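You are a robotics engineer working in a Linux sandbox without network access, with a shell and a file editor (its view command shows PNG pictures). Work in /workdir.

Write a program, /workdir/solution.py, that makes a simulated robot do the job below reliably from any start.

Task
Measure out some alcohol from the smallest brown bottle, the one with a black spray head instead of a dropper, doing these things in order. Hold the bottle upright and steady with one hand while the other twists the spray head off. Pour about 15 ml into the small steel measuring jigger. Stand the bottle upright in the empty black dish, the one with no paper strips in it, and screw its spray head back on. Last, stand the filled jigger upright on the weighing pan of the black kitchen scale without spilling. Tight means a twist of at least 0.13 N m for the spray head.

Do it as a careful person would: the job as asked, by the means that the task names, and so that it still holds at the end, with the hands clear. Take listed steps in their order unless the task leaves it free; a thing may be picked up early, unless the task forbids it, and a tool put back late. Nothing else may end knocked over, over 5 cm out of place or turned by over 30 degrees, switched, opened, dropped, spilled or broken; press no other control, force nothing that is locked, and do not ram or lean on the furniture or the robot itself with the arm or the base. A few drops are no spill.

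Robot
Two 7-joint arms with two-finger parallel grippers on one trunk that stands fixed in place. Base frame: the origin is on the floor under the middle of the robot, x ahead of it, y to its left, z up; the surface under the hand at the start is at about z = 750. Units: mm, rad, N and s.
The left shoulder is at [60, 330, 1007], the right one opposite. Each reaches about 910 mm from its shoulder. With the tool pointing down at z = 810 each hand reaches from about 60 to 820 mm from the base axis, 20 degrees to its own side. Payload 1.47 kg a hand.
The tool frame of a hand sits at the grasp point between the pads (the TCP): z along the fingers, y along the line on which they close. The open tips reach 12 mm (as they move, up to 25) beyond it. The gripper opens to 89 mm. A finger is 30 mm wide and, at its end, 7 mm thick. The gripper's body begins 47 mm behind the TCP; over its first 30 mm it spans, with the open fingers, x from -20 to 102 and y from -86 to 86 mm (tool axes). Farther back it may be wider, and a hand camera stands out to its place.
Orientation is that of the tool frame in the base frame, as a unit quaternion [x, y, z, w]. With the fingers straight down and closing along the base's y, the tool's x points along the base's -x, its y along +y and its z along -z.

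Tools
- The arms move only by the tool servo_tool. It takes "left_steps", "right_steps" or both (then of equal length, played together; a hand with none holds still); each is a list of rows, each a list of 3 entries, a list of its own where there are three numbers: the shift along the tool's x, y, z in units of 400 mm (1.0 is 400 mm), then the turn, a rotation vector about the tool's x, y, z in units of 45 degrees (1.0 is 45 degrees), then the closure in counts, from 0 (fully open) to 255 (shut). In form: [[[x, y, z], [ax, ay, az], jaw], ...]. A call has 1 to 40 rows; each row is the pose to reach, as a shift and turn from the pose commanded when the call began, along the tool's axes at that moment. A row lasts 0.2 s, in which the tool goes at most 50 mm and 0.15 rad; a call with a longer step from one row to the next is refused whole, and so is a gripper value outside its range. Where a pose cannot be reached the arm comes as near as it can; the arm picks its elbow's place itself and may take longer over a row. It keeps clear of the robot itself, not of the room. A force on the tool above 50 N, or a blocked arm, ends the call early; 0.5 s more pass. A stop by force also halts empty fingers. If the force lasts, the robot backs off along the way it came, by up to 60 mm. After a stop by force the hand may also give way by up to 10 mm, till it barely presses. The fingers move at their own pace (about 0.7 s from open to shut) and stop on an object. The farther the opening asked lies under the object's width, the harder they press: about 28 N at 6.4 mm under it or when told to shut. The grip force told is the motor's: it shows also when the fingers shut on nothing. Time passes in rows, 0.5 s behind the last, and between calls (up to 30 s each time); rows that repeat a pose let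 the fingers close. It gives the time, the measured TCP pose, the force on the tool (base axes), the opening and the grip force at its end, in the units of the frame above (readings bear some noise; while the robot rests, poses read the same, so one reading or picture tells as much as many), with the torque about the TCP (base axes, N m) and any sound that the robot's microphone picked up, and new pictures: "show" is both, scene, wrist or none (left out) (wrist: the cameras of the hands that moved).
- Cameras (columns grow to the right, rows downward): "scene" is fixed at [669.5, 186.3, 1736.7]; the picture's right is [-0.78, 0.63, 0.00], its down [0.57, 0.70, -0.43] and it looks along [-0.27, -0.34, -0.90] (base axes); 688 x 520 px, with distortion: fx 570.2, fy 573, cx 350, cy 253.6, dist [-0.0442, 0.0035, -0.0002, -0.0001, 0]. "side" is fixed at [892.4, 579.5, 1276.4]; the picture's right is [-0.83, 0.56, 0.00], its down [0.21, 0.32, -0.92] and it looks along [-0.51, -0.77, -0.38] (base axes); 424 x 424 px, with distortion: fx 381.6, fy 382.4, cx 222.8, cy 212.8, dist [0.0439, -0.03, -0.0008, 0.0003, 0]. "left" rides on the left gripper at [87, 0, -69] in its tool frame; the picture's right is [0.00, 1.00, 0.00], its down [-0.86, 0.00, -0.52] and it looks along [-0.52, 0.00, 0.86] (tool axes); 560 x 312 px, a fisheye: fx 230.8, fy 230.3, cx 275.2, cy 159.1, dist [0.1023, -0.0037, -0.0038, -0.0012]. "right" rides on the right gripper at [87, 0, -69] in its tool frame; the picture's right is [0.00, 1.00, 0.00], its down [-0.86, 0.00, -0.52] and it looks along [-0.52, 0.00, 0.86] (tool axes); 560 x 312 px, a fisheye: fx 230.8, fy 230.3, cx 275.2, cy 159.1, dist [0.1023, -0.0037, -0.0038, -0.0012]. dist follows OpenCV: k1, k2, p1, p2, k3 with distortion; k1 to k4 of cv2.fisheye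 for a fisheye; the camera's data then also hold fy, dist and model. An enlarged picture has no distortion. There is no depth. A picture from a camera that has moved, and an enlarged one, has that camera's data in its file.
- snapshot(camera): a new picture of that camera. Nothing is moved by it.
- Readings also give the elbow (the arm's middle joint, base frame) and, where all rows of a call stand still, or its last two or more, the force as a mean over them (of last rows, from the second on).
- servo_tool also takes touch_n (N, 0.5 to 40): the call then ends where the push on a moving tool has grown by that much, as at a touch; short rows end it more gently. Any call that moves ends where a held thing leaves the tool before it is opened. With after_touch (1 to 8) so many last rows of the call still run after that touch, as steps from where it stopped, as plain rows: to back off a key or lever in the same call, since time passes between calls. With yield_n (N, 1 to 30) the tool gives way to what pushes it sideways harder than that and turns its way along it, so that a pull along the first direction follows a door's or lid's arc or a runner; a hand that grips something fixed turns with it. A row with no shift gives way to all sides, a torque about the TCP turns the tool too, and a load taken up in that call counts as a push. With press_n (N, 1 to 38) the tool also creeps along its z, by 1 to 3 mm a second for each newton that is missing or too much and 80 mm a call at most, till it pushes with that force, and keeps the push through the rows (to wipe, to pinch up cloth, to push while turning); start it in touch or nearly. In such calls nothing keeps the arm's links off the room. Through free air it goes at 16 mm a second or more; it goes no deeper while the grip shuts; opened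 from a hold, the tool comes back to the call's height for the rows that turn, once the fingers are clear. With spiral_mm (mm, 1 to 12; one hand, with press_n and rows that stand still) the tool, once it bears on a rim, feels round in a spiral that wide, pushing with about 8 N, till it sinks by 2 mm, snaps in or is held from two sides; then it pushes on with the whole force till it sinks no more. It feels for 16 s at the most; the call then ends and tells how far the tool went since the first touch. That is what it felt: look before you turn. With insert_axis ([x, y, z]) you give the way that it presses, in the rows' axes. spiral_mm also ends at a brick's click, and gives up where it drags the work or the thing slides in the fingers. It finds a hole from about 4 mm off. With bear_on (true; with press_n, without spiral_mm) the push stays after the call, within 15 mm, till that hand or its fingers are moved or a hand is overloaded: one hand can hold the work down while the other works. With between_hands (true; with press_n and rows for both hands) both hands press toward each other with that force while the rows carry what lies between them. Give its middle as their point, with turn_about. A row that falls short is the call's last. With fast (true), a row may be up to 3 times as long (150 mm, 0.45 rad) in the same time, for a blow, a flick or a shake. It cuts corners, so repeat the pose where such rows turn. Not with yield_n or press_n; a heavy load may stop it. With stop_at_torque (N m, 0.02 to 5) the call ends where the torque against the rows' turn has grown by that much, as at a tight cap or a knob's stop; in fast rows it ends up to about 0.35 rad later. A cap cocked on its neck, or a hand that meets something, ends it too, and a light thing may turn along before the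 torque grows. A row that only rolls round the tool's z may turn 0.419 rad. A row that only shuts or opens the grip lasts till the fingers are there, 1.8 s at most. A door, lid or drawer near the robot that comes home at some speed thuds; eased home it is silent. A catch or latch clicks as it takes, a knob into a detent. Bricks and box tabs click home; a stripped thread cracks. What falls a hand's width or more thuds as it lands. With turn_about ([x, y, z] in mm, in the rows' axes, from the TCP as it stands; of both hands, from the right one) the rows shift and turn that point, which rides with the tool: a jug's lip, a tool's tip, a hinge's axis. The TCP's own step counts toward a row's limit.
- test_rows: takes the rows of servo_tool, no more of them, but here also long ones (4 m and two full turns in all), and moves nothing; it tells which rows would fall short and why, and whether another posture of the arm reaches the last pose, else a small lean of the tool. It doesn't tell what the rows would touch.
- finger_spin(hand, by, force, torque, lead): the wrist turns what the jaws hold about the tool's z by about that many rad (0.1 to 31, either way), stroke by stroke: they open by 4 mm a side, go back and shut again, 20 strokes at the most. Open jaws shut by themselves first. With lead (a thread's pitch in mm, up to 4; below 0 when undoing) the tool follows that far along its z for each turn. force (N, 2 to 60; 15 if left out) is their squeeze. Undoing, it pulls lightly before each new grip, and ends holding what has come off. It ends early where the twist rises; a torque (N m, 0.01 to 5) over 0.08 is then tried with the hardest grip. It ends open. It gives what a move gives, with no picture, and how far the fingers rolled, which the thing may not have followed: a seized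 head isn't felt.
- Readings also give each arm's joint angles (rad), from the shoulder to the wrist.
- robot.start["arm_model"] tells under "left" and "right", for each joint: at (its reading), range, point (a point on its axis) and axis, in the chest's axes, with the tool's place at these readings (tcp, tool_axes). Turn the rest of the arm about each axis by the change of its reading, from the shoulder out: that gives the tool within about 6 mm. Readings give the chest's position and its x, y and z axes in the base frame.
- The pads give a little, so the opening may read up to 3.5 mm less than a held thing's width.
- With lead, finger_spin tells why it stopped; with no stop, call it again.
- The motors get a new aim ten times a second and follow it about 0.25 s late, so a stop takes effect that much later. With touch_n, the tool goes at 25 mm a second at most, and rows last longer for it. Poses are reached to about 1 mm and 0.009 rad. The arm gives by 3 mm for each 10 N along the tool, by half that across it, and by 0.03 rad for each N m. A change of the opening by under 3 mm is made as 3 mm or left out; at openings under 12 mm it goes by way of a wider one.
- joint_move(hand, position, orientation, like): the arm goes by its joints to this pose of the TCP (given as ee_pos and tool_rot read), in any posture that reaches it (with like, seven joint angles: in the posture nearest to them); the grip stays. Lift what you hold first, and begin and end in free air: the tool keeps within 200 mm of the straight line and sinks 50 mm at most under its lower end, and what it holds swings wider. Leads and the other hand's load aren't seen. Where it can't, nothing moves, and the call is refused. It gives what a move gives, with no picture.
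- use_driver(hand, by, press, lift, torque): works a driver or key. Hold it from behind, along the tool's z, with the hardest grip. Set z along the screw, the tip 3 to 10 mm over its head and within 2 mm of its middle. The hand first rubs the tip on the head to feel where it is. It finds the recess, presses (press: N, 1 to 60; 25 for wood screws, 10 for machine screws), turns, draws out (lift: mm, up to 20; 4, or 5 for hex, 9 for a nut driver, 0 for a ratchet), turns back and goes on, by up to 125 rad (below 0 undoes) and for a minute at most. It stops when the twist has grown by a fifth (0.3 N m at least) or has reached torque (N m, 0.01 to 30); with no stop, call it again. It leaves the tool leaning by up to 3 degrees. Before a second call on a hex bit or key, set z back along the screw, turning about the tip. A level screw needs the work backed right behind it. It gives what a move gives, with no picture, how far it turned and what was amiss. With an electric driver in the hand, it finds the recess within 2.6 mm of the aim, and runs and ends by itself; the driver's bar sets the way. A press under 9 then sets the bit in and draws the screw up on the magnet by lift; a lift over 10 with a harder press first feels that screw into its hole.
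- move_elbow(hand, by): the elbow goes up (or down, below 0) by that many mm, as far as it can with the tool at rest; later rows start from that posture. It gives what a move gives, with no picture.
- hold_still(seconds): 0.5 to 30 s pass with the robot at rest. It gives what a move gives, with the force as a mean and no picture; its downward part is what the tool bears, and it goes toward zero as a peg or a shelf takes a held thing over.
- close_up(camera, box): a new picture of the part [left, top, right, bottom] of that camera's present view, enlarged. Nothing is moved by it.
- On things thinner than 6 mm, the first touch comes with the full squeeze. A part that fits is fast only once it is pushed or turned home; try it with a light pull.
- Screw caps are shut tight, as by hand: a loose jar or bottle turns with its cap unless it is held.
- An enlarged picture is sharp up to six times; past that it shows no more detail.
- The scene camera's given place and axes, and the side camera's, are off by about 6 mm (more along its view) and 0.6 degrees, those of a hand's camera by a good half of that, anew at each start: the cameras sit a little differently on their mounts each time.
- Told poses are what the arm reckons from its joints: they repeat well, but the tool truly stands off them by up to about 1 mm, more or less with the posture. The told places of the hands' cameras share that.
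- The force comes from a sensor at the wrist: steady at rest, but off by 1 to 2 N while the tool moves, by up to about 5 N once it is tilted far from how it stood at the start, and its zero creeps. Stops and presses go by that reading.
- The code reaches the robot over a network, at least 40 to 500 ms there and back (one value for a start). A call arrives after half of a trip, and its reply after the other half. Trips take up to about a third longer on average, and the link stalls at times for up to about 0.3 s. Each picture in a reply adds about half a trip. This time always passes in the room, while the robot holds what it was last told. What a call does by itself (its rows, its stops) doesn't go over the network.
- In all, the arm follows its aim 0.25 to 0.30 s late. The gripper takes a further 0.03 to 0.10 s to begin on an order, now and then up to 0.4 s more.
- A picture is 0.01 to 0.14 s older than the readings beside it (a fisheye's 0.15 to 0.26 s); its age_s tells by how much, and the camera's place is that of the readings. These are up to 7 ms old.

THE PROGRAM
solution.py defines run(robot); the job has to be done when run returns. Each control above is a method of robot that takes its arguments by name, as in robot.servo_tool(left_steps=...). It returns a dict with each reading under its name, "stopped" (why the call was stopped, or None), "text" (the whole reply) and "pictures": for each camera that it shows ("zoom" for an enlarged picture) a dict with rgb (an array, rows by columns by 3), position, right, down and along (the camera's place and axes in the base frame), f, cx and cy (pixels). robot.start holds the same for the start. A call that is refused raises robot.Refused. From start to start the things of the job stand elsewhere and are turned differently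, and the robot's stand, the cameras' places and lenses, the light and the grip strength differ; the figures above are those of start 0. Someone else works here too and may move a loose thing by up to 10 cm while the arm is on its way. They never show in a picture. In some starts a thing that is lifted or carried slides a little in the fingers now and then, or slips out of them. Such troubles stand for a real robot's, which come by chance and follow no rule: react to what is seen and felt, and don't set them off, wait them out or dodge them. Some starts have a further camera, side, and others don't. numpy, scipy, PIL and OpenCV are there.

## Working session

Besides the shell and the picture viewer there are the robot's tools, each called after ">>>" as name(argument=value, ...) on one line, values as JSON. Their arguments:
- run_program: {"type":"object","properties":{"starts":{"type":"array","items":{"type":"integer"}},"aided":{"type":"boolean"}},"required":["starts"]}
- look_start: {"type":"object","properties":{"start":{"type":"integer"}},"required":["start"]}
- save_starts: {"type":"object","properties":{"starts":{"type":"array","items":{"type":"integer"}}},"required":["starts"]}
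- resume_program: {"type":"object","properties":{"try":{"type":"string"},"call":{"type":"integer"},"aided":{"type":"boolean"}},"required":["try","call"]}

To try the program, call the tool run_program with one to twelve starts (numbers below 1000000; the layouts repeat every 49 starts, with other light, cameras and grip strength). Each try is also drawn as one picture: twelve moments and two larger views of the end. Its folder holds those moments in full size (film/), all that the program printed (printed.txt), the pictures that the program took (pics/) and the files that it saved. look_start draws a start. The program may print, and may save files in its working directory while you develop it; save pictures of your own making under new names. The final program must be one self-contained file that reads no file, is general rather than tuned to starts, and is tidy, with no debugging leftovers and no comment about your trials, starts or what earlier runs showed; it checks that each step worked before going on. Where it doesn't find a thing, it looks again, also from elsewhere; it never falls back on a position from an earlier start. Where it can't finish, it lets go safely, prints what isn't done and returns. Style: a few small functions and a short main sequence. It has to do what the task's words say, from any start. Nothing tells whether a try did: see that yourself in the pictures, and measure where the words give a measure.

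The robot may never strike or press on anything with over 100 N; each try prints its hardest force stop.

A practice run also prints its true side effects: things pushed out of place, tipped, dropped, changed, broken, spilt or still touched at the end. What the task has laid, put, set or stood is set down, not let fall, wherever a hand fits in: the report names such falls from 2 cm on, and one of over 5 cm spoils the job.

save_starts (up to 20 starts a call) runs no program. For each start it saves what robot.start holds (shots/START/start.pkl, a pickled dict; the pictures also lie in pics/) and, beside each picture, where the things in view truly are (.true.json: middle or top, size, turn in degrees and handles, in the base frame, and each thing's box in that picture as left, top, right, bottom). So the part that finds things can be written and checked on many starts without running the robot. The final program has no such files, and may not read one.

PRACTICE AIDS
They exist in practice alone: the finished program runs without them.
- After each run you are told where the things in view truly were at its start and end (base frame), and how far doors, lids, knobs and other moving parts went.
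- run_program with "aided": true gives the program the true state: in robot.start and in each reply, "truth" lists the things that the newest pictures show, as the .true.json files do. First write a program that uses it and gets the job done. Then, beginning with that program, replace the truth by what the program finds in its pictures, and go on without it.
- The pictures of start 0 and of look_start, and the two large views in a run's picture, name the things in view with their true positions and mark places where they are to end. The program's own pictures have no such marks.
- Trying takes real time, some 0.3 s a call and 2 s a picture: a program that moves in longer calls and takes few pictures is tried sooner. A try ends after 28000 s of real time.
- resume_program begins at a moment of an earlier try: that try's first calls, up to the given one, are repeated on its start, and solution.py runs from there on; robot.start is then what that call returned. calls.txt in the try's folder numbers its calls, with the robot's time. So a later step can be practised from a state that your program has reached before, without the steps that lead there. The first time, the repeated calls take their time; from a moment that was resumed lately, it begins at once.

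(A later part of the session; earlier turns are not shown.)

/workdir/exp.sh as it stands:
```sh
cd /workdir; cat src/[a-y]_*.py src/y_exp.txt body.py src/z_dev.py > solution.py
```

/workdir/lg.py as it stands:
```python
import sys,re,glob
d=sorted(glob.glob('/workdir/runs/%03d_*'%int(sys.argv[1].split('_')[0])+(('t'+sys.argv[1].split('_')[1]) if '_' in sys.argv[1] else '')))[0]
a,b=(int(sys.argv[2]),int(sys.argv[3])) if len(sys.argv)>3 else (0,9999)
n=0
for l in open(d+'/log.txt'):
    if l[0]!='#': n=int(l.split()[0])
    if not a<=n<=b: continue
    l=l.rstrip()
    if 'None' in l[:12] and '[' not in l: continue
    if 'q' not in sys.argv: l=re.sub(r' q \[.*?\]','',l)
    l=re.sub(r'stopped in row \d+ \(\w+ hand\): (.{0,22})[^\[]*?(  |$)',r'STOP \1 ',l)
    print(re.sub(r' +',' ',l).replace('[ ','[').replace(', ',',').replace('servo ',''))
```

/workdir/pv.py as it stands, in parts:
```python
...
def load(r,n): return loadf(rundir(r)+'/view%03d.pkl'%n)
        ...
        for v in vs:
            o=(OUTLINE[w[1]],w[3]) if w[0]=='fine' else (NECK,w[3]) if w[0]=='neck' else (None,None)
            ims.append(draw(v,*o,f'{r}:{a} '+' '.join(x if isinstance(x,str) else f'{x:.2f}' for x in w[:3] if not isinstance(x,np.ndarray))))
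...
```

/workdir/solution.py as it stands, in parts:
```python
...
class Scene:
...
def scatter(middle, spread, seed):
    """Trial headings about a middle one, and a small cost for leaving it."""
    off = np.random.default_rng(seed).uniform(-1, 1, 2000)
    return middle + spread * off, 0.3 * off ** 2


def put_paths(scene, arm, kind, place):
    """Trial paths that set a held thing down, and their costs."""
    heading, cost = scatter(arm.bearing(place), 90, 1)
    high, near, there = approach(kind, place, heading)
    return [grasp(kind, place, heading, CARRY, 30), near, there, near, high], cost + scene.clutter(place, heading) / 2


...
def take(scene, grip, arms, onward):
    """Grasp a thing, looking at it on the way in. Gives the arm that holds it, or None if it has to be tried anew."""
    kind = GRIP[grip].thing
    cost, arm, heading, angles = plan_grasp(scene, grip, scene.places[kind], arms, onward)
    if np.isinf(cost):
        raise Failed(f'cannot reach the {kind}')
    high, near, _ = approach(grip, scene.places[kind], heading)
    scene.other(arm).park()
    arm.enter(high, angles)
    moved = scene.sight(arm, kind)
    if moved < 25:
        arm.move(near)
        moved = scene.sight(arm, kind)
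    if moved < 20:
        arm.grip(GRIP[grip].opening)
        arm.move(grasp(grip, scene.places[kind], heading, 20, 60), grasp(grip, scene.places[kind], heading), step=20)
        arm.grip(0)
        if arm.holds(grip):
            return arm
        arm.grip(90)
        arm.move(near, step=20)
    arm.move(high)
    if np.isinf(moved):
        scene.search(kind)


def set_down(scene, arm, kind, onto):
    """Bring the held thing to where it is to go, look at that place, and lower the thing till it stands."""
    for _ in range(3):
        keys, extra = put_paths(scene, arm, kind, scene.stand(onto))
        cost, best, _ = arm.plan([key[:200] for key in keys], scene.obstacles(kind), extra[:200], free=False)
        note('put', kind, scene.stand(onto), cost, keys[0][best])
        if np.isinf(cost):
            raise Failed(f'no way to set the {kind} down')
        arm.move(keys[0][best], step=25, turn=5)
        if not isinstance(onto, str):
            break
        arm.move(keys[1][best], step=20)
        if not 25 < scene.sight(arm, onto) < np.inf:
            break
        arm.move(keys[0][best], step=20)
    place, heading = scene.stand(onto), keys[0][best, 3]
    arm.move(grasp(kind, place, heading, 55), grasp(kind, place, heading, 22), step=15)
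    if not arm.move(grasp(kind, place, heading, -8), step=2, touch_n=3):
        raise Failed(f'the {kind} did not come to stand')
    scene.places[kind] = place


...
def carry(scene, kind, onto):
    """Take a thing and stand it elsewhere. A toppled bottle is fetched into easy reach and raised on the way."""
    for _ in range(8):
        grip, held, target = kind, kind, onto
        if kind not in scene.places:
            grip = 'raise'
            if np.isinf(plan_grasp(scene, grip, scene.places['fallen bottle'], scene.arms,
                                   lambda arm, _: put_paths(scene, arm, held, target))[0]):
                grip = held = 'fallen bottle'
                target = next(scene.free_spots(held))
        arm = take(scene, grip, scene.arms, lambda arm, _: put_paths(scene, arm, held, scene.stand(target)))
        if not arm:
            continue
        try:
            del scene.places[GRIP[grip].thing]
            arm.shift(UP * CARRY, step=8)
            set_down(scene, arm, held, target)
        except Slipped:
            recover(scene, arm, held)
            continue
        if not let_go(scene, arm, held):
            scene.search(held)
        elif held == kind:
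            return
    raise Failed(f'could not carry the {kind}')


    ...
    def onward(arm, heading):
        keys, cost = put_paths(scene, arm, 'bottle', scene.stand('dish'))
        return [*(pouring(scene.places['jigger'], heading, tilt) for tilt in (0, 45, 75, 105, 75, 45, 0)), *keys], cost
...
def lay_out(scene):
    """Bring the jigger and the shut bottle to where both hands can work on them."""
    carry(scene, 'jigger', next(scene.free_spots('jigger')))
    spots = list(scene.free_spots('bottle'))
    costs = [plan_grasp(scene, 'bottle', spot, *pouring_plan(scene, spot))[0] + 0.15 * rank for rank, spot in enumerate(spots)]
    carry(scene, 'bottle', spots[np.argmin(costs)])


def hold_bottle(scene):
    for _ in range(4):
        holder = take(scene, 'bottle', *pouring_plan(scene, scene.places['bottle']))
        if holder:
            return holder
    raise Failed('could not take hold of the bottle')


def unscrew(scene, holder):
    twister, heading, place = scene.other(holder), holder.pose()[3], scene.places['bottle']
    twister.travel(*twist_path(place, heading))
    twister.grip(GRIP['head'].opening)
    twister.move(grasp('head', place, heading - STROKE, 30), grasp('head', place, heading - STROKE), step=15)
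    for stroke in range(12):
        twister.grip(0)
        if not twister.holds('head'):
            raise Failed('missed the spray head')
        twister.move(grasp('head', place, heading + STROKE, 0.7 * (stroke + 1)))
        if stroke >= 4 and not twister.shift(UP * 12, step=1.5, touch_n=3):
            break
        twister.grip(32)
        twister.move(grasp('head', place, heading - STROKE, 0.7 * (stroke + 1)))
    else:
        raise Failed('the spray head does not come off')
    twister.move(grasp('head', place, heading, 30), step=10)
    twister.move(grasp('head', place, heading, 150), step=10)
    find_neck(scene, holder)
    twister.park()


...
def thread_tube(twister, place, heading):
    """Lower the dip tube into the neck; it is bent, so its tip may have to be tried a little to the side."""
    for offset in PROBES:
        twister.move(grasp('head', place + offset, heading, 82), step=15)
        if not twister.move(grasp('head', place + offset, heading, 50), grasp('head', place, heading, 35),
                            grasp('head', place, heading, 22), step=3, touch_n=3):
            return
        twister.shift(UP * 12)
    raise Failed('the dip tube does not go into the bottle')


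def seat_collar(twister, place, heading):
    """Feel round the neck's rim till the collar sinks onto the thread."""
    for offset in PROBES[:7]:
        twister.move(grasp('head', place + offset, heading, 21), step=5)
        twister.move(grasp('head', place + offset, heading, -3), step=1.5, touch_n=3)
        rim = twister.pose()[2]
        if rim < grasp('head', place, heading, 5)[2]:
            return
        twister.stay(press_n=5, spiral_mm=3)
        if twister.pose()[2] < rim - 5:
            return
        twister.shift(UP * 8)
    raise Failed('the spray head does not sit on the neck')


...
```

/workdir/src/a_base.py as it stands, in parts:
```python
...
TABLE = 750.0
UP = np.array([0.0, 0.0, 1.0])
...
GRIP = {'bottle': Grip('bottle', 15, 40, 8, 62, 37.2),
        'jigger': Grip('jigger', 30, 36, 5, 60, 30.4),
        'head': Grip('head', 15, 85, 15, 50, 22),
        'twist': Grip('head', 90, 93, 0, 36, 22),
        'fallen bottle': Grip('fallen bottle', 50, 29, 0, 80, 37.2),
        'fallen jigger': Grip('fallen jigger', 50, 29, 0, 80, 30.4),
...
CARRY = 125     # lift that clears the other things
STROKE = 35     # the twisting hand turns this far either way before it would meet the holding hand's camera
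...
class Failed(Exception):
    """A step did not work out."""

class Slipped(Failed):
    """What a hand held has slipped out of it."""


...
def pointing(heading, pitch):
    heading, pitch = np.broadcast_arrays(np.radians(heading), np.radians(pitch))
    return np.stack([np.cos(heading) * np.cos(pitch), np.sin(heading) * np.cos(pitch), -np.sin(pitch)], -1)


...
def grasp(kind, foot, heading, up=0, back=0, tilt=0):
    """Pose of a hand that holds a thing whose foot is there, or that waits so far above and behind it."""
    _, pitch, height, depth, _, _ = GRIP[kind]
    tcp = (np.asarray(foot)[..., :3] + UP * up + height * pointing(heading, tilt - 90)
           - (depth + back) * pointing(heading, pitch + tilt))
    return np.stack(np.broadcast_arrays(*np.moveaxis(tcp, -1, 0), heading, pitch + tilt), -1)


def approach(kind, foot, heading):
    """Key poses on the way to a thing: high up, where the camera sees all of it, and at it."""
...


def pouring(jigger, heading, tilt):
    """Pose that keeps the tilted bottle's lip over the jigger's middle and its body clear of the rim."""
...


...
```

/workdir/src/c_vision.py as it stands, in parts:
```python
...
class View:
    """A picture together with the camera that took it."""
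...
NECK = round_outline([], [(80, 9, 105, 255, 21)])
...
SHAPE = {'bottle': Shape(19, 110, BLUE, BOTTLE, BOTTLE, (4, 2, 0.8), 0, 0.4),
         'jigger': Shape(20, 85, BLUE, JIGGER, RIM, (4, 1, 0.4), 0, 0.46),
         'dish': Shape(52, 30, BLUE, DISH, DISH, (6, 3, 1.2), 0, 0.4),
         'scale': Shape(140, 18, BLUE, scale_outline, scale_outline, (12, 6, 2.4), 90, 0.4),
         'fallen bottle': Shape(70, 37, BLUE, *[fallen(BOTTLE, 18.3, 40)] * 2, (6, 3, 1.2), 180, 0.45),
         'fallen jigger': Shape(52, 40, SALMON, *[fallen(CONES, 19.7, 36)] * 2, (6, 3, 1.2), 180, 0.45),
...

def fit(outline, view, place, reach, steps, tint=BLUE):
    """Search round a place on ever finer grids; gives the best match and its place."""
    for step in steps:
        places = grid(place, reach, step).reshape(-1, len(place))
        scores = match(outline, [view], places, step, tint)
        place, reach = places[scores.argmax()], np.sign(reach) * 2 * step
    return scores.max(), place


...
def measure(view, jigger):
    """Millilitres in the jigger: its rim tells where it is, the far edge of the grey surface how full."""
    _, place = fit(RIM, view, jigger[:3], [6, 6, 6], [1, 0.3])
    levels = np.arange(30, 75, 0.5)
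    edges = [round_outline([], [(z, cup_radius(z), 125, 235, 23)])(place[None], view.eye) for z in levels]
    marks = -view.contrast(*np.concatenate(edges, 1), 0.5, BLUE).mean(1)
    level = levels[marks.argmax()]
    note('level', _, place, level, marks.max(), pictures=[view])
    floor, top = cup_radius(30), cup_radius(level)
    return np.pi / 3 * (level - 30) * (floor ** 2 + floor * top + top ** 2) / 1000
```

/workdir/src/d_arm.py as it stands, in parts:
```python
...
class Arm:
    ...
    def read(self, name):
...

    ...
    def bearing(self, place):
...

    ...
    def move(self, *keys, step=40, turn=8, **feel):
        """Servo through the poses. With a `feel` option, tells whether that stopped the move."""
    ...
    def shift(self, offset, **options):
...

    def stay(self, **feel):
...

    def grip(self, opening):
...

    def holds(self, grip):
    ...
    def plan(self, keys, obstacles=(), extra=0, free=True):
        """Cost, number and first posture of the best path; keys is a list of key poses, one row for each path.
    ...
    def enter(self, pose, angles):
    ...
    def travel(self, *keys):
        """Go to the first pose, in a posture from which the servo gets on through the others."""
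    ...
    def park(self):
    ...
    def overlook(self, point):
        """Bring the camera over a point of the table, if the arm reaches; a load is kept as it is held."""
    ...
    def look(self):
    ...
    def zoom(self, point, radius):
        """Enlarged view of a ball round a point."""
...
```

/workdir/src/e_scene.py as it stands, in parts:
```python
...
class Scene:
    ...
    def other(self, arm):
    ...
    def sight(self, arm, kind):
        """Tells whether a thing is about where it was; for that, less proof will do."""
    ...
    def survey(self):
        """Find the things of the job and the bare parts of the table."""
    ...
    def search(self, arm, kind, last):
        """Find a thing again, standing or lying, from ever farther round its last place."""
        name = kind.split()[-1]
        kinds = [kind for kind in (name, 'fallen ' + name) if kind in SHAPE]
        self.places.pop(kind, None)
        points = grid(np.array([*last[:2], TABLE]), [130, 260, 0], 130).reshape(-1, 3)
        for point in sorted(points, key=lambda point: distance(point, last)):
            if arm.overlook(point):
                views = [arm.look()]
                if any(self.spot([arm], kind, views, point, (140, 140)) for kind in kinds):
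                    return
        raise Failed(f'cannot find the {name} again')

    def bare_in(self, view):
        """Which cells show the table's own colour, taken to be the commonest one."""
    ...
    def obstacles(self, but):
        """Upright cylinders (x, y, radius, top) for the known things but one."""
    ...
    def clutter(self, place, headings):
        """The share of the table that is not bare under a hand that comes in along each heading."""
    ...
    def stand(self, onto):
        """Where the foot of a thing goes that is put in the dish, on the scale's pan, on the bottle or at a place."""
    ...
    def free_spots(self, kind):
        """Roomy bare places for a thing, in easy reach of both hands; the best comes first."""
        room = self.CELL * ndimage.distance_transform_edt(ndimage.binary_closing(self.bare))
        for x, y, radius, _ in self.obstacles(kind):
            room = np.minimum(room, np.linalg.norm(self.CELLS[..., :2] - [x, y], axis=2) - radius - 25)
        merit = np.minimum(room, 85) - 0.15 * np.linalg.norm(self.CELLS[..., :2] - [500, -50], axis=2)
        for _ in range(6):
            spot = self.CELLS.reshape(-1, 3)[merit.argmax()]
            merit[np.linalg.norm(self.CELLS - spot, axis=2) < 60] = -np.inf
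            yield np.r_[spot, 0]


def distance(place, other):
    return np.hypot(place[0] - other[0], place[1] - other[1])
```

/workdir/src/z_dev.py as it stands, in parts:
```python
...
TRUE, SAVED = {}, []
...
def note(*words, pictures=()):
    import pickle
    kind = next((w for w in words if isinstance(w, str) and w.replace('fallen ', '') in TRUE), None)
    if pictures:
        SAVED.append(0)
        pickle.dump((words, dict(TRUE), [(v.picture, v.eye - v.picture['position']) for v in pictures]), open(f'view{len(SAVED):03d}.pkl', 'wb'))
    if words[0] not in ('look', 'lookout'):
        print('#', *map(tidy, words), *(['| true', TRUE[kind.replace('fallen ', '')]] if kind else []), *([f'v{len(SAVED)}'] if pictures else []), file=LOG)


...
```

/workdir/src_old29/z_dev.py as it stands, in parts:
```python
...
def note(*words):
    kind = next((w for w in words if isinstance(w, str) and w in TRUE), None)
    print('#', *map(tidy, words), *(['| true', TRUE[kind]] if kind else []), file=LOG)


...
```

```bash
cd /workdir && sed -i 's/^BLUE, SALMON = .*/GREY, BLUE, SALMON = np.array([[1 \/ 3] * 3, [0, 0, 1], [2.5, -2, 0]])/; s/steps, tint=BLUE)/steps, tint=GREY)/; s/0.5, BLUE).mean(1)/0.5, GREY).mean(1)/' src/c_vision.py
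cat > src/f_job.py <<'E'
# ---------------------------------------------------------------- taking and setting down

PROBES = [np.array([*(far * pointing(turn, 0)), 0]) for far, count in ((0, 1), (3.5, 6), (7, 9))
          for turn in np.arange(count) * 360 / count]


def scatter(middle, spread, seed):
    """Trial headings about a middle one, and a small cost for leaving it."""
    off = np.random.default_rng(seed).uniform(-1, 1, 2000)
    return middle + spread * off, 0.3 * off ** 2


def put_paths(scene, arm, grip, onto):
    """Trial paths that set a held thing down, and their costs."""
    place = scene.stand(onto)
    heading, cost = scatter(arm.bearing(place), 90, 1)
    high, near, there = approach(grip, place, heading)
    return [grasp(grip, place, heading, CARRY, 30), near, there, near, high], cost + scene.clutter(place, heading) / 2


def plan_grasp(scene, grip, place, arms, onward):
    """Cost, arm, heading and posture of the grasp that best suits the paths which onward(arm) gives."""
    plans, half_turns = [], np.random.default_rng(2).integers(-2, 3, 2000)
    for arm in arms:
        middle, spread = {'fallen': (place[3] + 180 * half_turns, 35),
                          'raise': (place[3] + 360 * (half_turns // 2), 3)}.get(grip.split()[0], (arm.bearing(place), 60))
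        heading, cost = scatter(middle, spread, 3)
        keys, more = onward(arm)
        cost, best, angles = arm.plan([*approach(grip, place, heading), grasp(grip, place, heading, CARRY), *keys],
                                      scene.obstacles(GRIP[grip].thing), cost + more + scene.clutter(place, heading))
        plans.append((cost, arm, heading[best], angles))
    note('plan', grip, place, [(c, a.side, h) for c, a, h, _ in plans])
    return min(plans, key=lambda plan: plan[0], default=(np.inf, None, 0, None))


def take(scene, grip, arms, onward):
    """Grasp a thing, looking at it on the way in. Gives the arm that holds it, or None if it has to be tried anew."""
    kind = GRIP[grip].thing
    planned = scene.places[kind]
    cost, arm, heading, angles = plan_grasp(scene, grip, planned, arms, onward)
    if np.isinf(cost):
        raise Unreachable(f'cannot reach the {kind}')
    high, near, _ = approach(grip, planned, heading)
    scene.other(arm).park()
    arm.enter(high, angles)
    seen = scene.sight(arm, kind)
    if seen:
        arm.move(near)
        seen = scene.sight(arm, kind)
    place = scene.places[kind]
    turned = (place[3] - planned[3] + 180) % 360 - 180
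    if seen and distance(place, planned) < 25 and abs(turned) < 15:
        arm.grip(GRIP[grip].opening)
        arm.move(grasp(grip, place, heading + turned, 20, 60), grasp(grip, place, heading + turned), step=20)
        arm.grip(0)
        if arm.holds(grip):
            return arm
        arm.grip(90)
        arm.move(near, step=20)
    arm.move(high)
    if not seen:
        scene.search(arm, kind, place)


def bring(scene, arm, kind, target, paths):
    """Carry a thing along the best of paths() till its target is in sight; gives the heading for what comes next."""
    for _ in range(3):
        keys, extra = paths()
        cost, best, _ = arm.plan([key[:300] for key in keys], scene.obstacles(kind), extra[:300], free=False)
        note('bring', kind, cost, keys[0][best])
        if np.isinf(cost):
            raise Failed(f'no way to bring the {kind} where it should go')
        arm.move(keys[0][best], step=25, turn=5)
        if not isinstance(target, str):
            return keys[0][best, 3]
        arm.move(keys[1][best], step=20, turn=5)
        if scene.sight(arm, target):
            return keys[0][best, 3]
        arm.move(keys[0][best], step=20, turn=5)
        scene.search(arm, target, scene.places[target])
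    raise Failed(f'cannot keep the {target} in sight')


def thread_tube(arm, grip, place, heading):
    """Lower the dip tube into the neck; it is bent, so its tip may have to be tried a little to the side."""
    for offset in PROBES:
        arm.move(grasp(grip, place + offset, heading, 82), step=15)
        if not arm.move(grasp(grip, place + offset, heading, 50), grasp(grip, place, heading, 35),
                        grasp(grip, place, heading, 22), step=3, touch_n=3):
            return
        arm.shift(UP * 12)
    raise Failed('the dip tube does not go into the bottle')


def set_down(scene, arm, grip, onto):
    """Bring the held thing to where it is to go and lower it till it bears."""
    kind = GRIP[grip].thing
    heading = bring(scene, arm, kind, onto, lambda: put_paths(scene, arm, grip, onto))
    place = scene.stand(onto)
    if grip == 'head':
        arm.shift(UP * 60, step=15)
        thread_tube(arm, grip, place, heading)
    else:
        arm.move(grasp(grip, place, heading, 55), grasp(grip, place, heading, 22), step=15)
    if not arm.move(grasp(grip, place, heading, -15), step=2, touch_n=3):
        raise Failed(f'the {kind} did not come to stand')
    scene.places[kind if kind in SHAPE else onto] = place


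def let_go(scene, arm, grip, kind):
    """Open the hand, draw back and see that the thing of this kind is in its place; else find it."""
    place = scene.places[kind]
    high, near, _ = approach(grip, place, arm.pose()[3])
    arm.grip(GRIP[grip].opening)
    arm.move(near, step=20)
    arm.grip(90)
    seen = scene.sight(arm, kind)
    arm.move(high)
    if not seen:
        scene.search(arm, kind, place)
    return seen


def draw_back(arm):
    """Open the hand and get it clear of what may be next to it."""
    pose = arm.pose()
    arm.grip(90)
    arm.move(pose + [*(30 * UP - 70 * pointing(*pose[3:])), 0, 0], [*pose[:2], TABLE + 260, *pose[3:]], step=20)


def carry(scene, kind, onto):
    """Take a thing and stand it elsewhere. One that has fallen is raised on the way, or first fetched nearer."""
    def take_for(grip, held, target):
        return take(scene, grip, scene.arms, lambda arm: put_paths(scene, arm, held, target)), held, target

    for _ in range(8):
        try:
            arm, held, target = take_for(kind if kind in scene.places else 'raise ' + kind, kind, onto)
        except Unreachable:
            if kind in scene.places:
                raise
            arm, held, target = take_for('fallen ' + kind, 'fallen ' + kind, scene.free_spots('fallen ' + kind)[0])
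        if not arm:
            continue
        for form in (kind, 'fallen ' + kind):
            scene.places.pop(form, None)
        try:
            arm.shift(UP * CARRY, step=8)
            set_down(scene, arm, held, target)
        except Slipped:
            draw_back(arm)
            scene.search(arm, kind, arm.pose())
            continue
        if let_go(scene, arm, held, held if held in SHAPE else onto) and held == kind:
            return
    raise Failed(f'could not carry the {kind}')


# ---------------------------------------------------------------- the steps of the job

def twist_path(place, heading):
    return [grasp('twist', place, heading + turn, up) for turn, up in ((0, 150), (STROKE, 0), (-STROKE, 0), (0, 150))]


def holders(scene, *places):
    """The hands that may hold the bottle at these places, because the other hand reaches its head."""
    return [scene.other(arm) for arm in scene.arms
            if all(np.isfinite(arm.plan(twist_path(place, scatter(arm.bearing(place), 180, 4)[0][:200]))[0])
                   for place in places)]


def pour_paths(scene, arm):
    """Trial paths that pour into the jigger and go on to the dish, and their costs."""
    jigger = scene.places['jigger']
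    heading, cost = scatter(arm.bearing(jigger), 60, 5)
    keys, more = put_paths(scene, arm, 'bottle', 'dish')
    return [*(pouring(jigger, heading, tilt) + [0, 0, up, 0, 0]
              for tilt, up in ((0, 10), (50, 25), (75, 0), (105, 0), (75, 0), (45, 0), (0, 0))), *keys], cost + more


def lay_out(scene):
    """Bring the jigger and the shut bottle to where both hands can work on them."""
    def carry_bottle():
        spots = scene.free_spots('bottle')
        costs = [plan_grasp(scene, 'bottle', spot, holders(scene, spot, scene.stand('dish')),
                            lambda arm: pour_paths(scene, arm))[0] + 0.15 * rank for rank, spot in enumerate(spots)]
        carry(scene, 'bottle', spots[np.argmin(costs)])

    try:
        carry(scene, 'jigger', scene.free_spots('jigger')[0])
    except Unreachable:  # the bottle may be in the way
        carry_bottle()
        carry(scene, 'jigger', scene.free_spots('jigger')[0])
    else:
        carry_bottle()


def hold_bottle(scene, onward):
    for _ in range(4):
        if 'bottle' not in scene.places:
            carry(scene, 'bottle', scene.free_spots('fallen bottle')[0])
        holder = take(scene, 'bottle', holders(scene, scene.places['bottle'], scene.stand('dish')), onward)
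        if holder:
            return holder
    raise Failed('could not take hold of the bottle')


def grip_head(twister, place, heading, up):
    """Grip the spray head from above where it sits on the bottle; tells whether it is there."""
    twister.grip(GRIP['twist'].opening)
    twister.move(grasp('twist', place, heading, 40), step=15)
    twister.move(grasp('twist', place, heading, up), step=4, touch_n=8)
    twister.grip(0)
    return twister.holds('twist')


def next_stroke(twister, pose):
    twister.grip(32)
    twister.move(pose)
    twister.grip(0)
    if not twister.holds('twist'):
        raise Failed('lost the grip on the spray head')


def unscrew(scene, holder):
    """Twist the spray head till it gives to a light pull, lift it out and wait with it at the side."""
    twister, heading, place = scene.other(holder), holder.pose()[3], scene.places['bottle']
    twister.travel(*twist_path(place, heading))
    if not grip_head(twister, place, heading - STROKE, 0):
        raise Failed('missed the spray head')
    for stroke in range(1, 13):
        try:
            twister.move(grasp('twist', place, heading + STROKE, 0.7 * stroke))
            if stroke > 4:
                before = twister.pose()[2]
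                twister.shift(UP * 12, step=1.5, touch_n=3)
                if twister.pose()[2] > before + 4:
                    twister.move(grasp('twist', place, heading, 30), grasp('twist', place, heading, 150), step=10)
                    break
            next_stroke(twister, grasp('twist', place, heading - STROKE, 0.7 * stroke))
        except Slipped:
            if not grip_head(twister, place, heading - STROKE, 4):
                draw_back(twister)
                break
    else:
        raise Failed('the spray head does not come off')
    twister.park()


def pour(scene, holder):
    """Tilt the bottle little by little over the jigger, till the level in it is right."""
    holder.shift(UP * CARRY, step=15)
    del scene.places['bottle']
    heading = bring(scene, holder, 'bottle', 'jigger', lambda: pour_paths(scene, holder))
    jigger = scene.places['jigger']
    for tilt in np.arange(59, 112, 1.5):
        holder.move(pouring(jigger, heading, tilt), step=15, turn=2)
        volume = measure(holder.zoom(jigger[:3] + UP * 75, 36), jigger)
        note('pour', tilt, volume)
        if volume > 14:
            break
    holder.move(*(pouring(jigger, heading, back) for back in (tilt - 8, 60, 45, 0)))


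def find_neck(scene, holder):
    place = scene.places['bottle']
    view = holder.zoom(place[:3] + UP * 80, 25)
    score, seen = fit(NECK, view, place, [10, 10, 0, 0], [1, 0.3])
    note('neck', 'bottle', score, seen, place, pictures=[view])
    return seen if score > 0.4 else place


def seat_collar(twister, place, heading):
    """Feel round the neck's rim till the collar sinks onto the thread."""
    for offset in PROBES[:7]:
        twister.move(grasp('twist', place + offset, heading, 21), step=5)
        twister.move(grasp('twist', place + offset, heading, -3), step=1.5, touch_n=3)
        rim = twister.pose()[2]
        twister.stay(press_n=5, spiral_mm=3)
        if twister.pose()[2] < max(rim - 5, grasp('twist', place, heading, 5)[2]):
            return
        twister.shift(UP * 8)
    raise Failed('the spray head does not sit on the neck')


def tighten(twister, place, heading):
    """Screw the seated head on; tells whether it got tight, and only after enough of a turn."""
    place, turned = np.r_[twister.pose()[:2], place[2:]], 0
    for _ in range(10):
        tight = twister.move(twister.pose(heading) + [0, 0, -0.5, -2 * STROKE, 0], turn=4, stop_at_torque=0.3)
        turned += heading + STROKE - twister.pose(heading)[3]
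        if tight:
            break
        next_stroke(twister, grasp('twist', place, heading + STROKE, 1.5))
    note('turned', turned, tight)
    return tight and turned > 200


def close_bottle(scene, holder, lost_at):
    """Screw the spray head back on the bottle in the dish. If it was lost, fetch it from where it fell."""
    for _ in range(4):
        twister, heading = scene.other(holder), holder.pose()[3]
        holder.grip(46)
        holder.grip(0)
        place = scene.places['bottle']
        twister.travel(*twist_path(place, heading))
        if twister.holds('twist'):
            place = lost_at = find_neck(scene, holder)
            with suppress(Slipped):
                thread_tube(twister, 'twist', place, heading)
        tight, there = False, twister.holds('twist') or grip_head(twister, place, heading + STROKE, 3)
        if there:
            with suppress(Slipped):
                seat_collar(twister, place, heading + STROKE)
                tight = tighten(twister, place, heading)
        twister.grip(45)
        twister.move(grasp('twist', place, twister.pose()[3], 150))
        twister.grip(90)
        twister.park()
        if tight:
            return holder
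        if not there:
            let_go(scene, holder, 'bottle', 'bottle')
            holder.park()
            scene.search(twister, 'head', lost_at)
            carry(scene, 'head', 'bottle')
            holder = hold_bottle(scene, lambda arm: ([], 0))
    raise Failed('the spray head does not get tight')


def run(robot):
    scene = Scene(robot)
    scene.survey()
    lay_out(scene)
    holder = hold_bottle(scene, lambda arm: pour_paths(scene, arm))
    unscrew(scene, holder)
    lost_at = (holder.pose() + scene.other(holder).pose()) / 2
    pour(scene, holder)
    set_down(scene, holder, 'bottle', 'dish')
    holder = close_bottle(scene, holder, lost_at)
    note('in dish', let_go(scene, holder, 'bottle', 'bottle'))
    carry(scene, 'jigger', 'scale')
    for arm in scene.arms:
        arm.park()


E
python - <<'E'
s=open('/workdir/src/a_base.py').read()
s=s.replace('''class Slipped(Failed):''','''class Unreachable(Failed):
    """No hand gets at a thing."""


class Slipped(Failed):''',1)
open('/workdir/src/a_base.py','w').write(s)
s=open('/workdir/src/e_scene.py').read()
a=s.index("        for _ in range(6):\n            spot"); b=s.index("def distance")
s=s[:a]+'''        spots = []
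        for _ in range(6):
            spots.append(np.r_[self.CELLS.reshape(-1, 3)[merit.argmax()], 0])
            merit[np.linalg.norm(self.CELLS - spots[-1][:3], axis=2) < 60] = -np.inf
        return spots


'''+s[b:]
open('/workdir/src/e_scene.py','w').write(s)
s=open('/workdir/src/z_dev.py').read()
s=s.replace("kind = next((w for w in words if isinstance(w, str) and w.replace('fallen ', '') in TRUE), None)","kind = next((w.split()[-1] for w in words if isinstance(w, str) and w.split()[-1] in TRUE), None)")
s=s.replace("TRUE[kind.replace('fallen ', '')]","TRUE[kind]")
open('/workdir/src/z_dev.py','w').write(s)
E
cat > src/y_exp.txt <<'E'
def resumed(robot, run_dir):
    import pickle
    old = pickle.load(open('/workdir/shots/%s/start.pkl' % run_dir.split('start')[1], 'rb'))
    now, robot.start = robot.start, old
    scene = Scene(robot)
    for a in scene.arms:
        a.readings.update(now); a.jaw = 255 if a.read('gripper_force') > 5 else float(np.clip(255 * (1 - a.read('opening') / 88.8), 0, 255))
    import glob
    for f in sorted(glob.glob('/workdir/runs/%s/view*.pkl' % run_dir)):
        w, t, p = pickle.load(open(f, 'rb'))
        if w[0] == 'lookout':
            scene.bare |= np.any([scene.bare_in(View(a, b)) for a, b in p], 0)
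        if w[0] == 'fine' and w[2] > 0.4: scene.places[w[1]] = w[3]
    return scene
E
python lg.py 31_4 14 30; python lg.py 31_6 14 30
```

```text
14 39.2 l joint [678.7 2.7 1009.1 -43.1 30.1] F [-0.6 1.3 1. ] Tz -0.08 w 88.8
# fine jigger 0.74 [722. -31.2 750. 0. ] | true [721,-33,750,0,-88] v7
16 41.8 l [657.8 19. 862.7 -42.8 29.8] F [-0.6 2. 0.9] Tz -0.14 w 88.8
# fine jigger 0.89 [720.8 -32. 750. 0. ] | true [721,-33,750,0,-88] v8
18 44.2 l [658.1 19.4 863. -42.8 30. ] F [-0.5 1.5 0.9] Tz -0.11 w 60.0
19 46.5 l [717.7 -29. 788.2 -43.3 29.9] F [-0.4 1.2 0.9] Tz -0.09 w 60.0
20 48.2 l [717.6 -28.8 788.4 -43.3 29.9] F [-0.6 1.4 1.4] Tz -0.05 w 30.4
21 52.6 l [717.1 -29.4 913.2 -43.3 29.8] F [-0.5 1.5 0.3] Tz -0.1 w 30.4 jigger[720,-34,875,0,-88]
# put jigger [540. -70. 750. 0.] 0.12 [526.8 -42.7 928.5 -64.1 30. ] | true [720,-34,875,0,-88]
22 55.1 l [527. -43. 928.9 -64. 30.4] F [-0.8 1.9 0.6] Tz -0.03 w 0.0 STOP the held thing left th jigger[593,-159,742,90,-164]
23 57.0 l [527. -43.2 928.9 -64.1 30.4] F [-0.8 1.7 0.8] Tz -0.01 w 88.8
24 60.1 l [526.8 -43.1 1010.4 -63.9 30.4] F [-0.9 1.6 0.7] Tz 0.02 w 88.8
25 63.6 l joint [449.5 189.9 1099.9 -0.1 74.8] F [0.5 0.2 0.4] Tz -0.01 w 88.8
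26 66.2 r joint [450.2 -189.5 1099.7 0. 75.2] F [-0.5 -0.3 0.3] Tz 0.02 w 88.8
# rough jigger (0.37 [427. -3. 0.]) | true [593,-159,742,90,-164]
29 70.4 l joint [540.2 190.2 1029.5 0. 35.1] F [0. 0.7 1. ] Tz -0.07 w 88.8
30 72.9 r joint [539.5 -190. 1029.8 -0. 35. ] F [-1.5 -1. 0.8] Tz 0.13 w 88.8
14 36.5 l joint [747.1 -46. 1008.7 -18.9 30.2] F [0.2 0.5 0.1] Tz -0.1 w 88.8
# fine jigger 0.78 [803.2 -60. 750. 0. ] | true [801,-62,750,0,117] v7
16 38.9 l [722.5 -37.6 863.5 -18.8 29.9] F [0. 0.7 0.3] Tz -0.12 w 88.8
# fine jigger 0.88 [803.2 -62. 750. 0. ] | true [801,-62,750,0,117] v8
18 41.0 l [722.7 -37.3 863.4 -18.8 29.9] F [0.1 0.7 0.5] Tz -0.12 w 60.0
19 43.4 l [798.6 -60.8 788.9 -18.8 29.8] F [0.1 0.5 0.1] Tz -0.09 w 60.0
20 45.1 l [798.4 -60.9 788.8 -18.9 29.8] F [-0.2 0.8 0.5] Tz -0.13 w 30.4
21 49.3 l [798.4 -61. 913.4 -19.2 30. ] F [0. 0.7 -0.1] Tz -0.1 w 30.4 jigger[800,-63,870,5,117]
# put jigger [520. -80. 750. 0.] 0.02 [491. -71.3 928.5 -16.6 30. ] | true [800,-63,870,5,117]
22 52.4 l [567.5 -69.5 924.9 -17.2 29.9] F [0.3 0.7 0.3] Tz -0.14 w 0.0 STOP the held thing left th jigger[719,-113,742,90,69]
23 54.4 l [567.8 -69.5 924.8 -17.2 29.9] F [0.5 0.8 0.6] Tz -0.15 w 88.8
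24 57.2 l [567.2 -69.7 1010.6 -17. 29.9] F [-0.1 1. 0.4] Tz -0.16 w 88.8
25 60.2 l joint [449.7 190.5 1099.8 -0.1 74.8] F [0.5 0.7 0.2] Tz -0.05 w 88.8
26 63.4 r joint [449.7 -190.7 1100.1 0. 74.9] F [0.2 -0.4 -0.6] Tz 0.02 w 88.8
# rough jigger (0.35 [403.5 -157.5 0. ]) | true [719,-113,742,90,69]
29 67.8 l joint [540.2 190.1 1029.9 -0.1 35.2] F [0. 0.8 0. ] Tz -0.14 w 88.8
30 70.2 r joint [540.1 -190.6 1030.3 -0.1 35.2] F [0.7 -1.4 -1.6] Tz 0.18 w 88.8
```

```bash
cd /workdir && sed -i 's/views, point, (140, 140))/views, point, (170, 170))/' src/e_scene.py && cat > body.py <<'E'
def run(robot):
    t = robot.start['t']
    if t < 100:
        scene = resumed(robot, '031_start4' if t > 59 else '031_start6'); arm = scene.arms[0]
        scene.search(arm, 'jigger', arm.pose())
        lay_out(scene)
    else:
        scene = resumed(robot, '031_start2'); holder, twister = scene.arms
        lost_at = (holder.pose() + twister.pose()) / 2
        pour(scene, holder)
        set_down(scene, holder, 'bottle', 'dish')
        holder = close_bottle(scene, holder, lost_at)
        note('in dish', let_go(scene, holder, 'bottle', 'bottle'))
        carry(scene, 'jigger', 'scale')
E
sh exp.sh && python -c "import ast;ast.parse(open('/workdir/solution.py').read())"
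```

```text
(no output)
```

>>> resume_program(try="031_start4", call=24, aided=true)

```text
start 4: the program ran to its end; ended at 167 s after 58 calls; force stops 0; side effects: jigger tipped; picture: runs/032_start4/film.png
truly, at the start (base frame, mm): spray bottle middle [725.0, -94.0, 790.0], turned -50.0 degrees; jigger middle [721.0, -33.0, 793.0], turned -88.0 degrees; empty dish middle [393.0, -8.0, 765.0], turned -30.0 degrees; kitchen scale pan top [388.0, 180.0, 768.0], turned -90.0 degrees; kitchen scale middle [370.0, 180.0, 759.0], turned -90.0 degrees; kitchen scale tare button middle [284.0, 125.0, 769.0], slid to -0.0 (shut 0.0, open 2.0)
truly, at the end (base frame, mm): spray bottle middle [539.0, -72.0, 790.0], turned -74.0 degrees; jigger middle [593.0, -159.0, 770.0], turned -164.0 degrees; empty dish middle [393.0, -8.0, 765.0], turned -30.0 degrees; kitchen scale pan top [388.0, 180.0, 768.0], turned -90.0 degrees; spray button middle [539.0, -72.0, 854.0], slid to -0.0 (shut 0.0, open 4.0); spray head middle [539.0, -72.0, 801.0], turned -74.0 degrees; paper straw middle [695.0, 66.0, 754.0], turned -92.0 degrees; record card middle [598.0, 164.0, 751.0], turned -88.0 degrees; wipe sachet middle [759.0, 67.0, 751.0], turned 172.0 degrees; kitchen scale middle [370.0, 180.0, 759.0], turned -90.0 degrees; kitchen scale tare button middle [284.0, 125.0, 769.0], slid to -0.0 (shut 0.0, open 2.0); crumpled tissue middle [790.0, 147.0, 763.0]; scent strip middle [733.0, -249.0, 783.0], turned -120.0 degrees; dish with the black cherry strip middle [768.0, -211.0, 765.0], turned -90.0 degrees; scent strip middle [762.0, -253.0, 779.0], turned -100.0 degrees; scent strip middle [853.0, 67.0, 770.0], turned -157.0 degrees
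truly, parts that move: kitchen scale tare button slides from 0 (shut) to 2 (open) mm: -0 at the start, -0 to -0 on the way, -0 at the end; spray button slides from 0 (shut) to 4 (open) mm: -0 at the start, -0 to -0 on the way, -0 at the end
FAILED cannot reach the jigger
```

```bash
cd /workdir && python lg.py 32_4 0 14; python lg.py 32_4 50 60; python pv.py 32_4 1 2 3 4 5 6 7 8
```

```text
1 63.8 l joint [417.1 45. 980.2 -38.6 34.9] F [-0.1 1. 1. ] Tz -0.09 w 88.8
# rough jigger (0.54 [694.7 -79.2 0. ]) (0.43 [666.7 -127.2 0. ]) (0.43 [370.7 -67.2 0. ]) (0.42 [410.7 32.8 0. ]) (0.42 [546.7 -95.2 0. ]) | true [593,-159,742,90,-164] v1
# fine jigger 0.30 [693.5 -80.6 750. 0. ] | true [593,-159,742,90,-164] v2
# fine jigger 0.29 [655.3 -140.6 750. 0. ] | true [593,-159,742,90,-164] v3
# fine jigger 0.31 [369.7 -70.6 750. 0. ] | true [593,-159,742,90,-164] v4
# fine jigger 0.31 [551.3 -94.2 750. 0. ] | true [593,-159,742,90,-164] v5
# rough fallen jigger (0.52 [598.7 -163.2 114. ]) (0.47 [436.7 112.8 180. ]) (0.42 [412.7 -37.2 42. ]) (0.41 [358.7 -103.2 162. ]) (0.39 [418.7 16.8 -60. ]) | true [593,-159,742,90,-164] v6
# fine fallen jigger 0.24 [599.3 -163.2 750. 113.4] | true [593,-159,742,90,-164] v7
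# fine fallen jigger 0.26 [340.7 -96.6 750. 166.2] | true [593,-159,742,90,-164] v8
9 77.5 l joint [303.2 60.8 979.9 -47.8 35.1] F [-0.5 1.3 0.9] Tz -0.06 w 88.8
# rough jigger (0.51 [288.7 108.8 0. ]) (0.47 [524.7 -91.2 0. ]) (0.34 [404.7 108.8 0. ]) | true [593,-159,742,90,-164] v9
# fine jigger 0.36 [527.7 -90.8 750. 0. ] | true [593,-159,742,90,-164] v10
# rough fallen jigger (0.55 [420.7 112.8 6. ]) (0.48 [414.7 -37.2 48. ]) (0.48 [348.7 112.8 0. ]) (0.36 [372.7 16.8 30. ]) (0.34 [228.7 -73.2 114. ]) | true [593,-159,742,90,-164] v11
# fine fallen jigger 0.25 [204.1 -68.4 750. 171. ] | true [593,-159,742,90,-164] v12
13 84.0 l joint [431.8 -70.9 980.3 -47.3 35. ] F [0.1 1.1 1.2] Tz -0.09 w 88.8
# rough jigger (0.54 [694.7 -89.2 0. ]) (0.46 [682.7 -317.2 0. ]) (0.42 [662.7 -153.2 0. ]) (0.42 [422.7 -29.2 0. ]) (0.38 [366.7 -173.2 0. ]) | true [593,-159,742,90,-164] v13
50 149.2 l [721.1 -84.9 916.6 -57.6 15. ] F [-0.8 2. -0.3] Tz -0.06 w 36.8 bottle[725,-94,875,0,-49] head[725,-94,885,0,-49]
# bring bottle 0.18 [537.5 -33.4 924.8 -86. 15. ] | true [725,-94,875,0,-49]
51 152.0 l [537.3 -32.7 925.3 -85.9 15. ] F [-1.1 1.9 0. ] Tz 0.13 w 36.8 bottle[536,-43,883,0,-77] head[536,-43,894,0,-77]
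52 155.0 l [539.4 -63. 813.9 -85.8 14.8] F [-0.9 2. -0.3] Tz 0.1 w 36.4 bottle[539,-73,772,0,-73] head[539,-73,782,0,-73]
53 158.8 l [540.1 -62.8 791.8 -86.4 15.1] F [-0.8 2.1 0.6] Tz 0.11 w 36.4 STOP the force on the tool bottle[539,-72,750,0,-74] head[539,-72,760,0,-74]
54 160.5 l [539.7 -62. 792. -86.4 15.1] F [-0.9 1.9 1. ] Tz 0.1 w 62.4
55 162.8 l [533.5 24.3 845.1 -86.2 15. ] F [-0.6 2.1 0.8] Tz 0.06 w 62.4
56 164.6 l [533.6 24.1 845.1 -86.2 15. ] F [-0.6 2. 0.6] Tz 0.05 w 88.8
# fine bottle 0.74 [540.8 -70. 750. 0. ] | true [539,-72,750,0,-74] v39
58 167.0 l [536.3 -4.4 998.4 -86.6 15.1] F [-1. 2. 0.5] Tz 0.12 w 88.8
# plan jigger [992.1 -132.8 750. 0. ] ((inf left -76.13) (inf right -37.77)) | true [593,-159,742,90,-164]
# FAILED cannot reach the jigger | true [593,-159,742,90,-164]Traceback (most recent call last):
  File "/workdir/pv.py", line 34, in <module>
    ims.append(draw(v,*o,f'{r}:{a} '+' '.join(x if isinstance(x,str) else f'{x:.2f}' for x in w[:3] if not isinstance(x,np.ndarray))))
                                     ~~~~~~~~^^^^^^^^^^^^^^^^^^^^^^^^^^^^^^^^^^^^^^^^^^^^^^^^^^^^^^^^^^^^^^^^^^^^^^^^^^^^^^^^^^^^^^^
  File "/workdir/pv.py", line 34, in <genexpr>
    ims.append(draw(v,*o,f'{r}:{a} '+' '.join(x if isinstance(x,str) else f'{x:.2f}' for x in w[:3] if not isinstance(x,np.ndarray))))
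                                                                            ^^^^^^^
TypeError: unsupported format string passed to tuple.__format__
```

View /workdir/v/a.png

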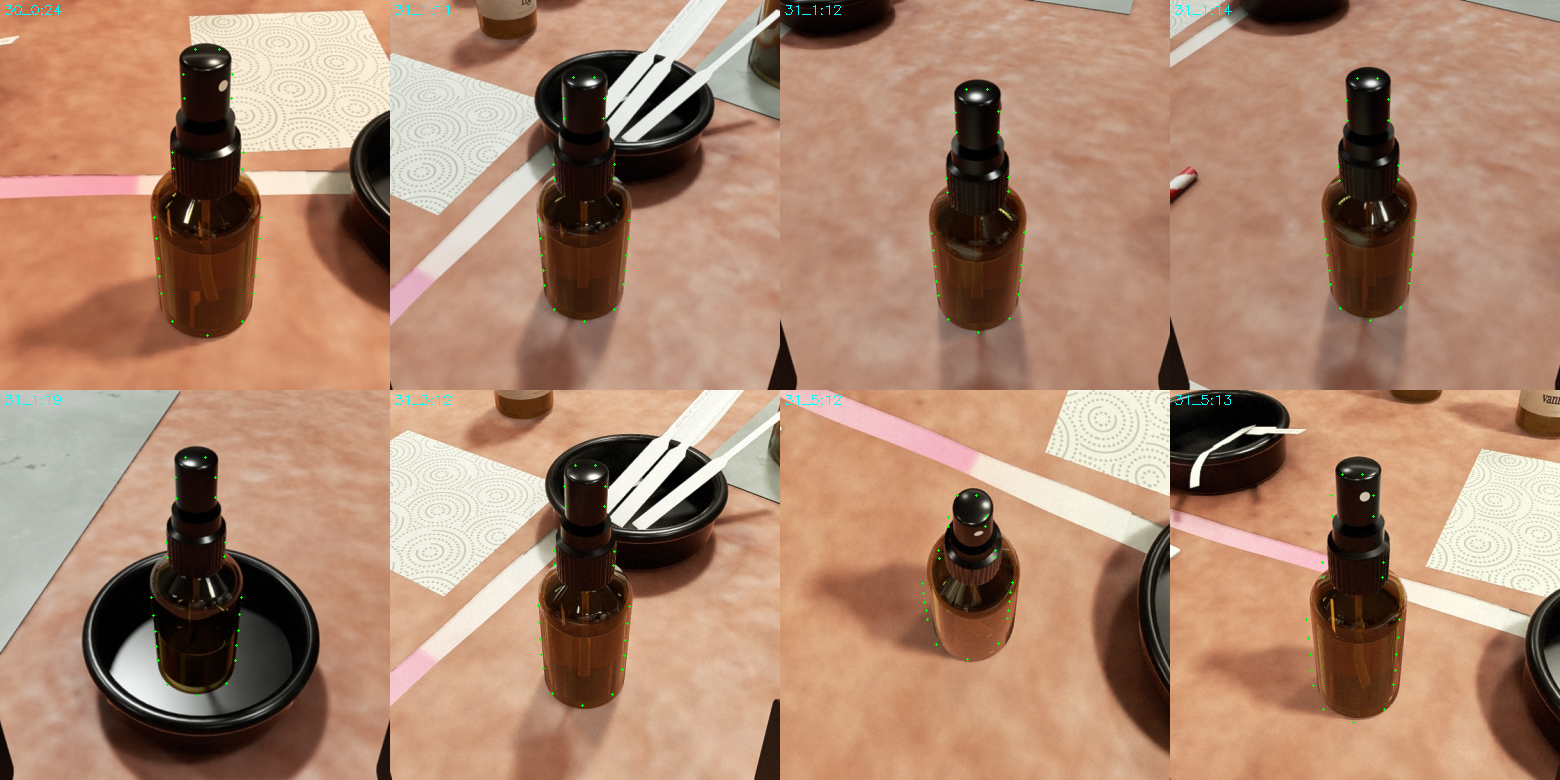

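```bash
cd /workdir && sed -i "s/o=(OUTLINE\[w\[1\]\],w\[3\])/o=(SHAPE[w[1]].fine,w[3])/; s/if not isinstance(x,np.ndarray))))/if not isinstance(x,(np.ndarray,tuple)))))/" pv.py && python lg.py 32_4 | grep 'fine fallen\|fine jig' | cut -c1-70; python pv.py 32_4 1 7 9 13 
```

```text
# fine jigger 0.30 [693.5 -80.6 750. 0. ] | true [593,-159,742,90,-164
# fine jigger 0.29 [655.3 -140.6 750. 0. ] | true [593,-159,742,90,-16
# fine jigger 0.31 [369.7 -70.6 750. 0. ] | true [593,-159,742,90,-164
# fine jigger 0.31 [551.3 -94.2 750. 0. ] | true [593,-159,742,90,-164
# fine fallen jigger 0.24 [599.3 -163.2 750. 113.4] | true [593,-159,7
# fine fallen jigger 0.26 [340.7 -96.6 750. 166.2] | true [593,-159,74
# fine jigger 0.36 [527.7 -90.8 750. 0. ] | true [593,-159,742,90,-164
# fine fallen jigger 0.25 [204.1 -68.4 750. 171. ] | true [593,-159,74
# fine jigger 0.31 [695.3 -91.8 750. 0. ] | true [593,-159,742,90,-164
# fine jigger 0.31 [661.1 -296.6 750. 0. ] | true [593,-159,742,90,-16
# fine jigger 0.29 [659.7 -169. 750. 0. ] | true [593,-159,742,90,-164
# fine jigger 0.33 [367.3 -177.6 750. 0. ] | true [593,-159,742,90,-16
# fine fallen jigger 0.28 [596.9 -165.4 750. 120. ] | true [593,-159,7
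# fine fallen jigger 0.27 [572.3 13.4 750. 114. ] | true [593,-159,742
# fine fallen jigger 0.26 [340.7 -201.4 750. 157.2] | true [593,-159,7
# fine jigger 0.30 [698.7 -69.2 750. 0. ] | true [593,-159,742,90,-164
# fine jigger 0.41 [543.1 -68.8 750. 0. ] | true [593,-159,742,90,-164
# fine jigger 0.33 [489.7 242.6 750. 0. ] | true [593,-159,742,90,-164
# fine fallen jigger 0.22 [716.9 248.8 750. -268.2] | true [593,-159,7
# fine jigger 0.34 [753.5 -164.6 750. 0. ] | true [593,-159,742,90,-16
# fine jigger 0.32 [705.3 -81.2 750. 0. ] | true [593,-159,742,90,-164
# fine jigger 0.27 [824.3 96.8 750. 0. ] | true [593,-159,742,90,-164]
# fine jigger 0.55 [827.3 -212.2 750. 0. ] | true [593,-159,742,90,-16
# fine jigger 0.29 [796.1 -241.8 750. 0. ] | true [593,-159,742,90,-16
# fine jigger 0.39 [913.9 -288.2 750. 0. ] | true [593,-159,742,90,-16
# fine jigger 0.48 [992.1 -132.8 750. 0. ] | true [593,-159,742,90,-16
```

View /workdir/v/a.png

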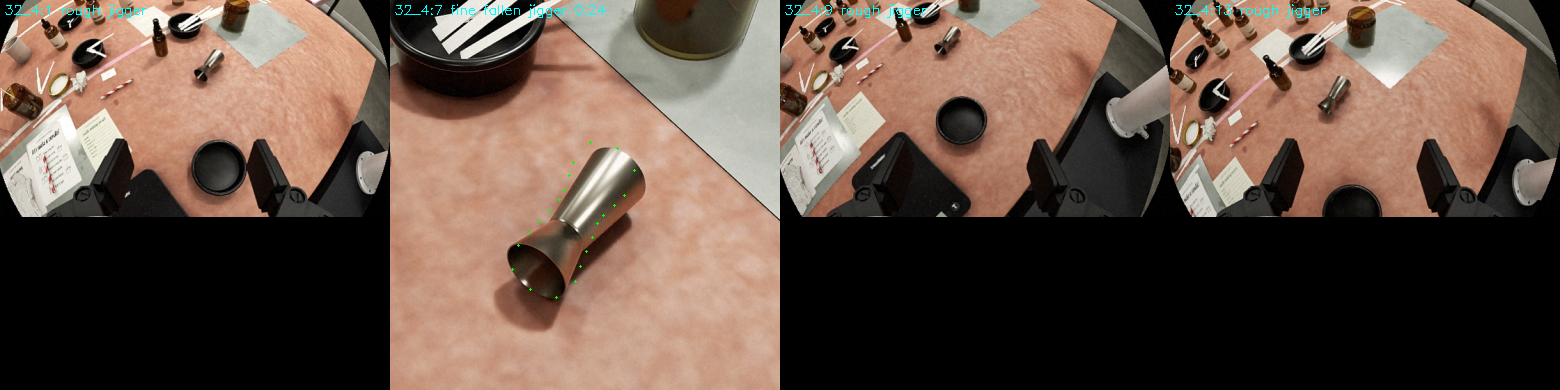

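```bash
cd /workdir && cp body.py body_rec.py && cat > body.py <<'E'
def run(robot):
    scene = Scene(robot)
    scene.survey()
    laid = {}
    for kind in ('jigger', 'bottle'):
        spot = scene.free_spots(kind)[0]
        arm = None
        while not arm:
            arm = take(scene, kind, scene.arms, lambda arm: put_paths(scene, arm, 'raise ' + kind, spot))
        del scene.places[kind]
        arm.shift(UP * CARRY, step=8)
        set_down(scene, arm, 'raise ' + kind, spot)
        h = arm.pose()[3]
        laid[kind] = scene.places['fallen ' + kind] = np.r_[spot[:3], h]
        arm.grip(56); arm.shift(UP * 200); arm.grip(90); arm.park()
    for arm in scene.arms:
        for off in ([0, 0, 0], [60, 130, 0], [-60, -130, 0]):
            if arm.overlook(laid['jigger'][:3] + off):
                wide = arm.look()
                for kind in laid:
                    note('laid', 'fallen ' + kind, laid[kind], pictures=[wide, arm.zoom(laid[kind][:3] + UP * 20, SHAPE['fallen ' + kind].radius + 55)])
        arm.park()
E
sh exp.sh
```

```text
(no output)
```

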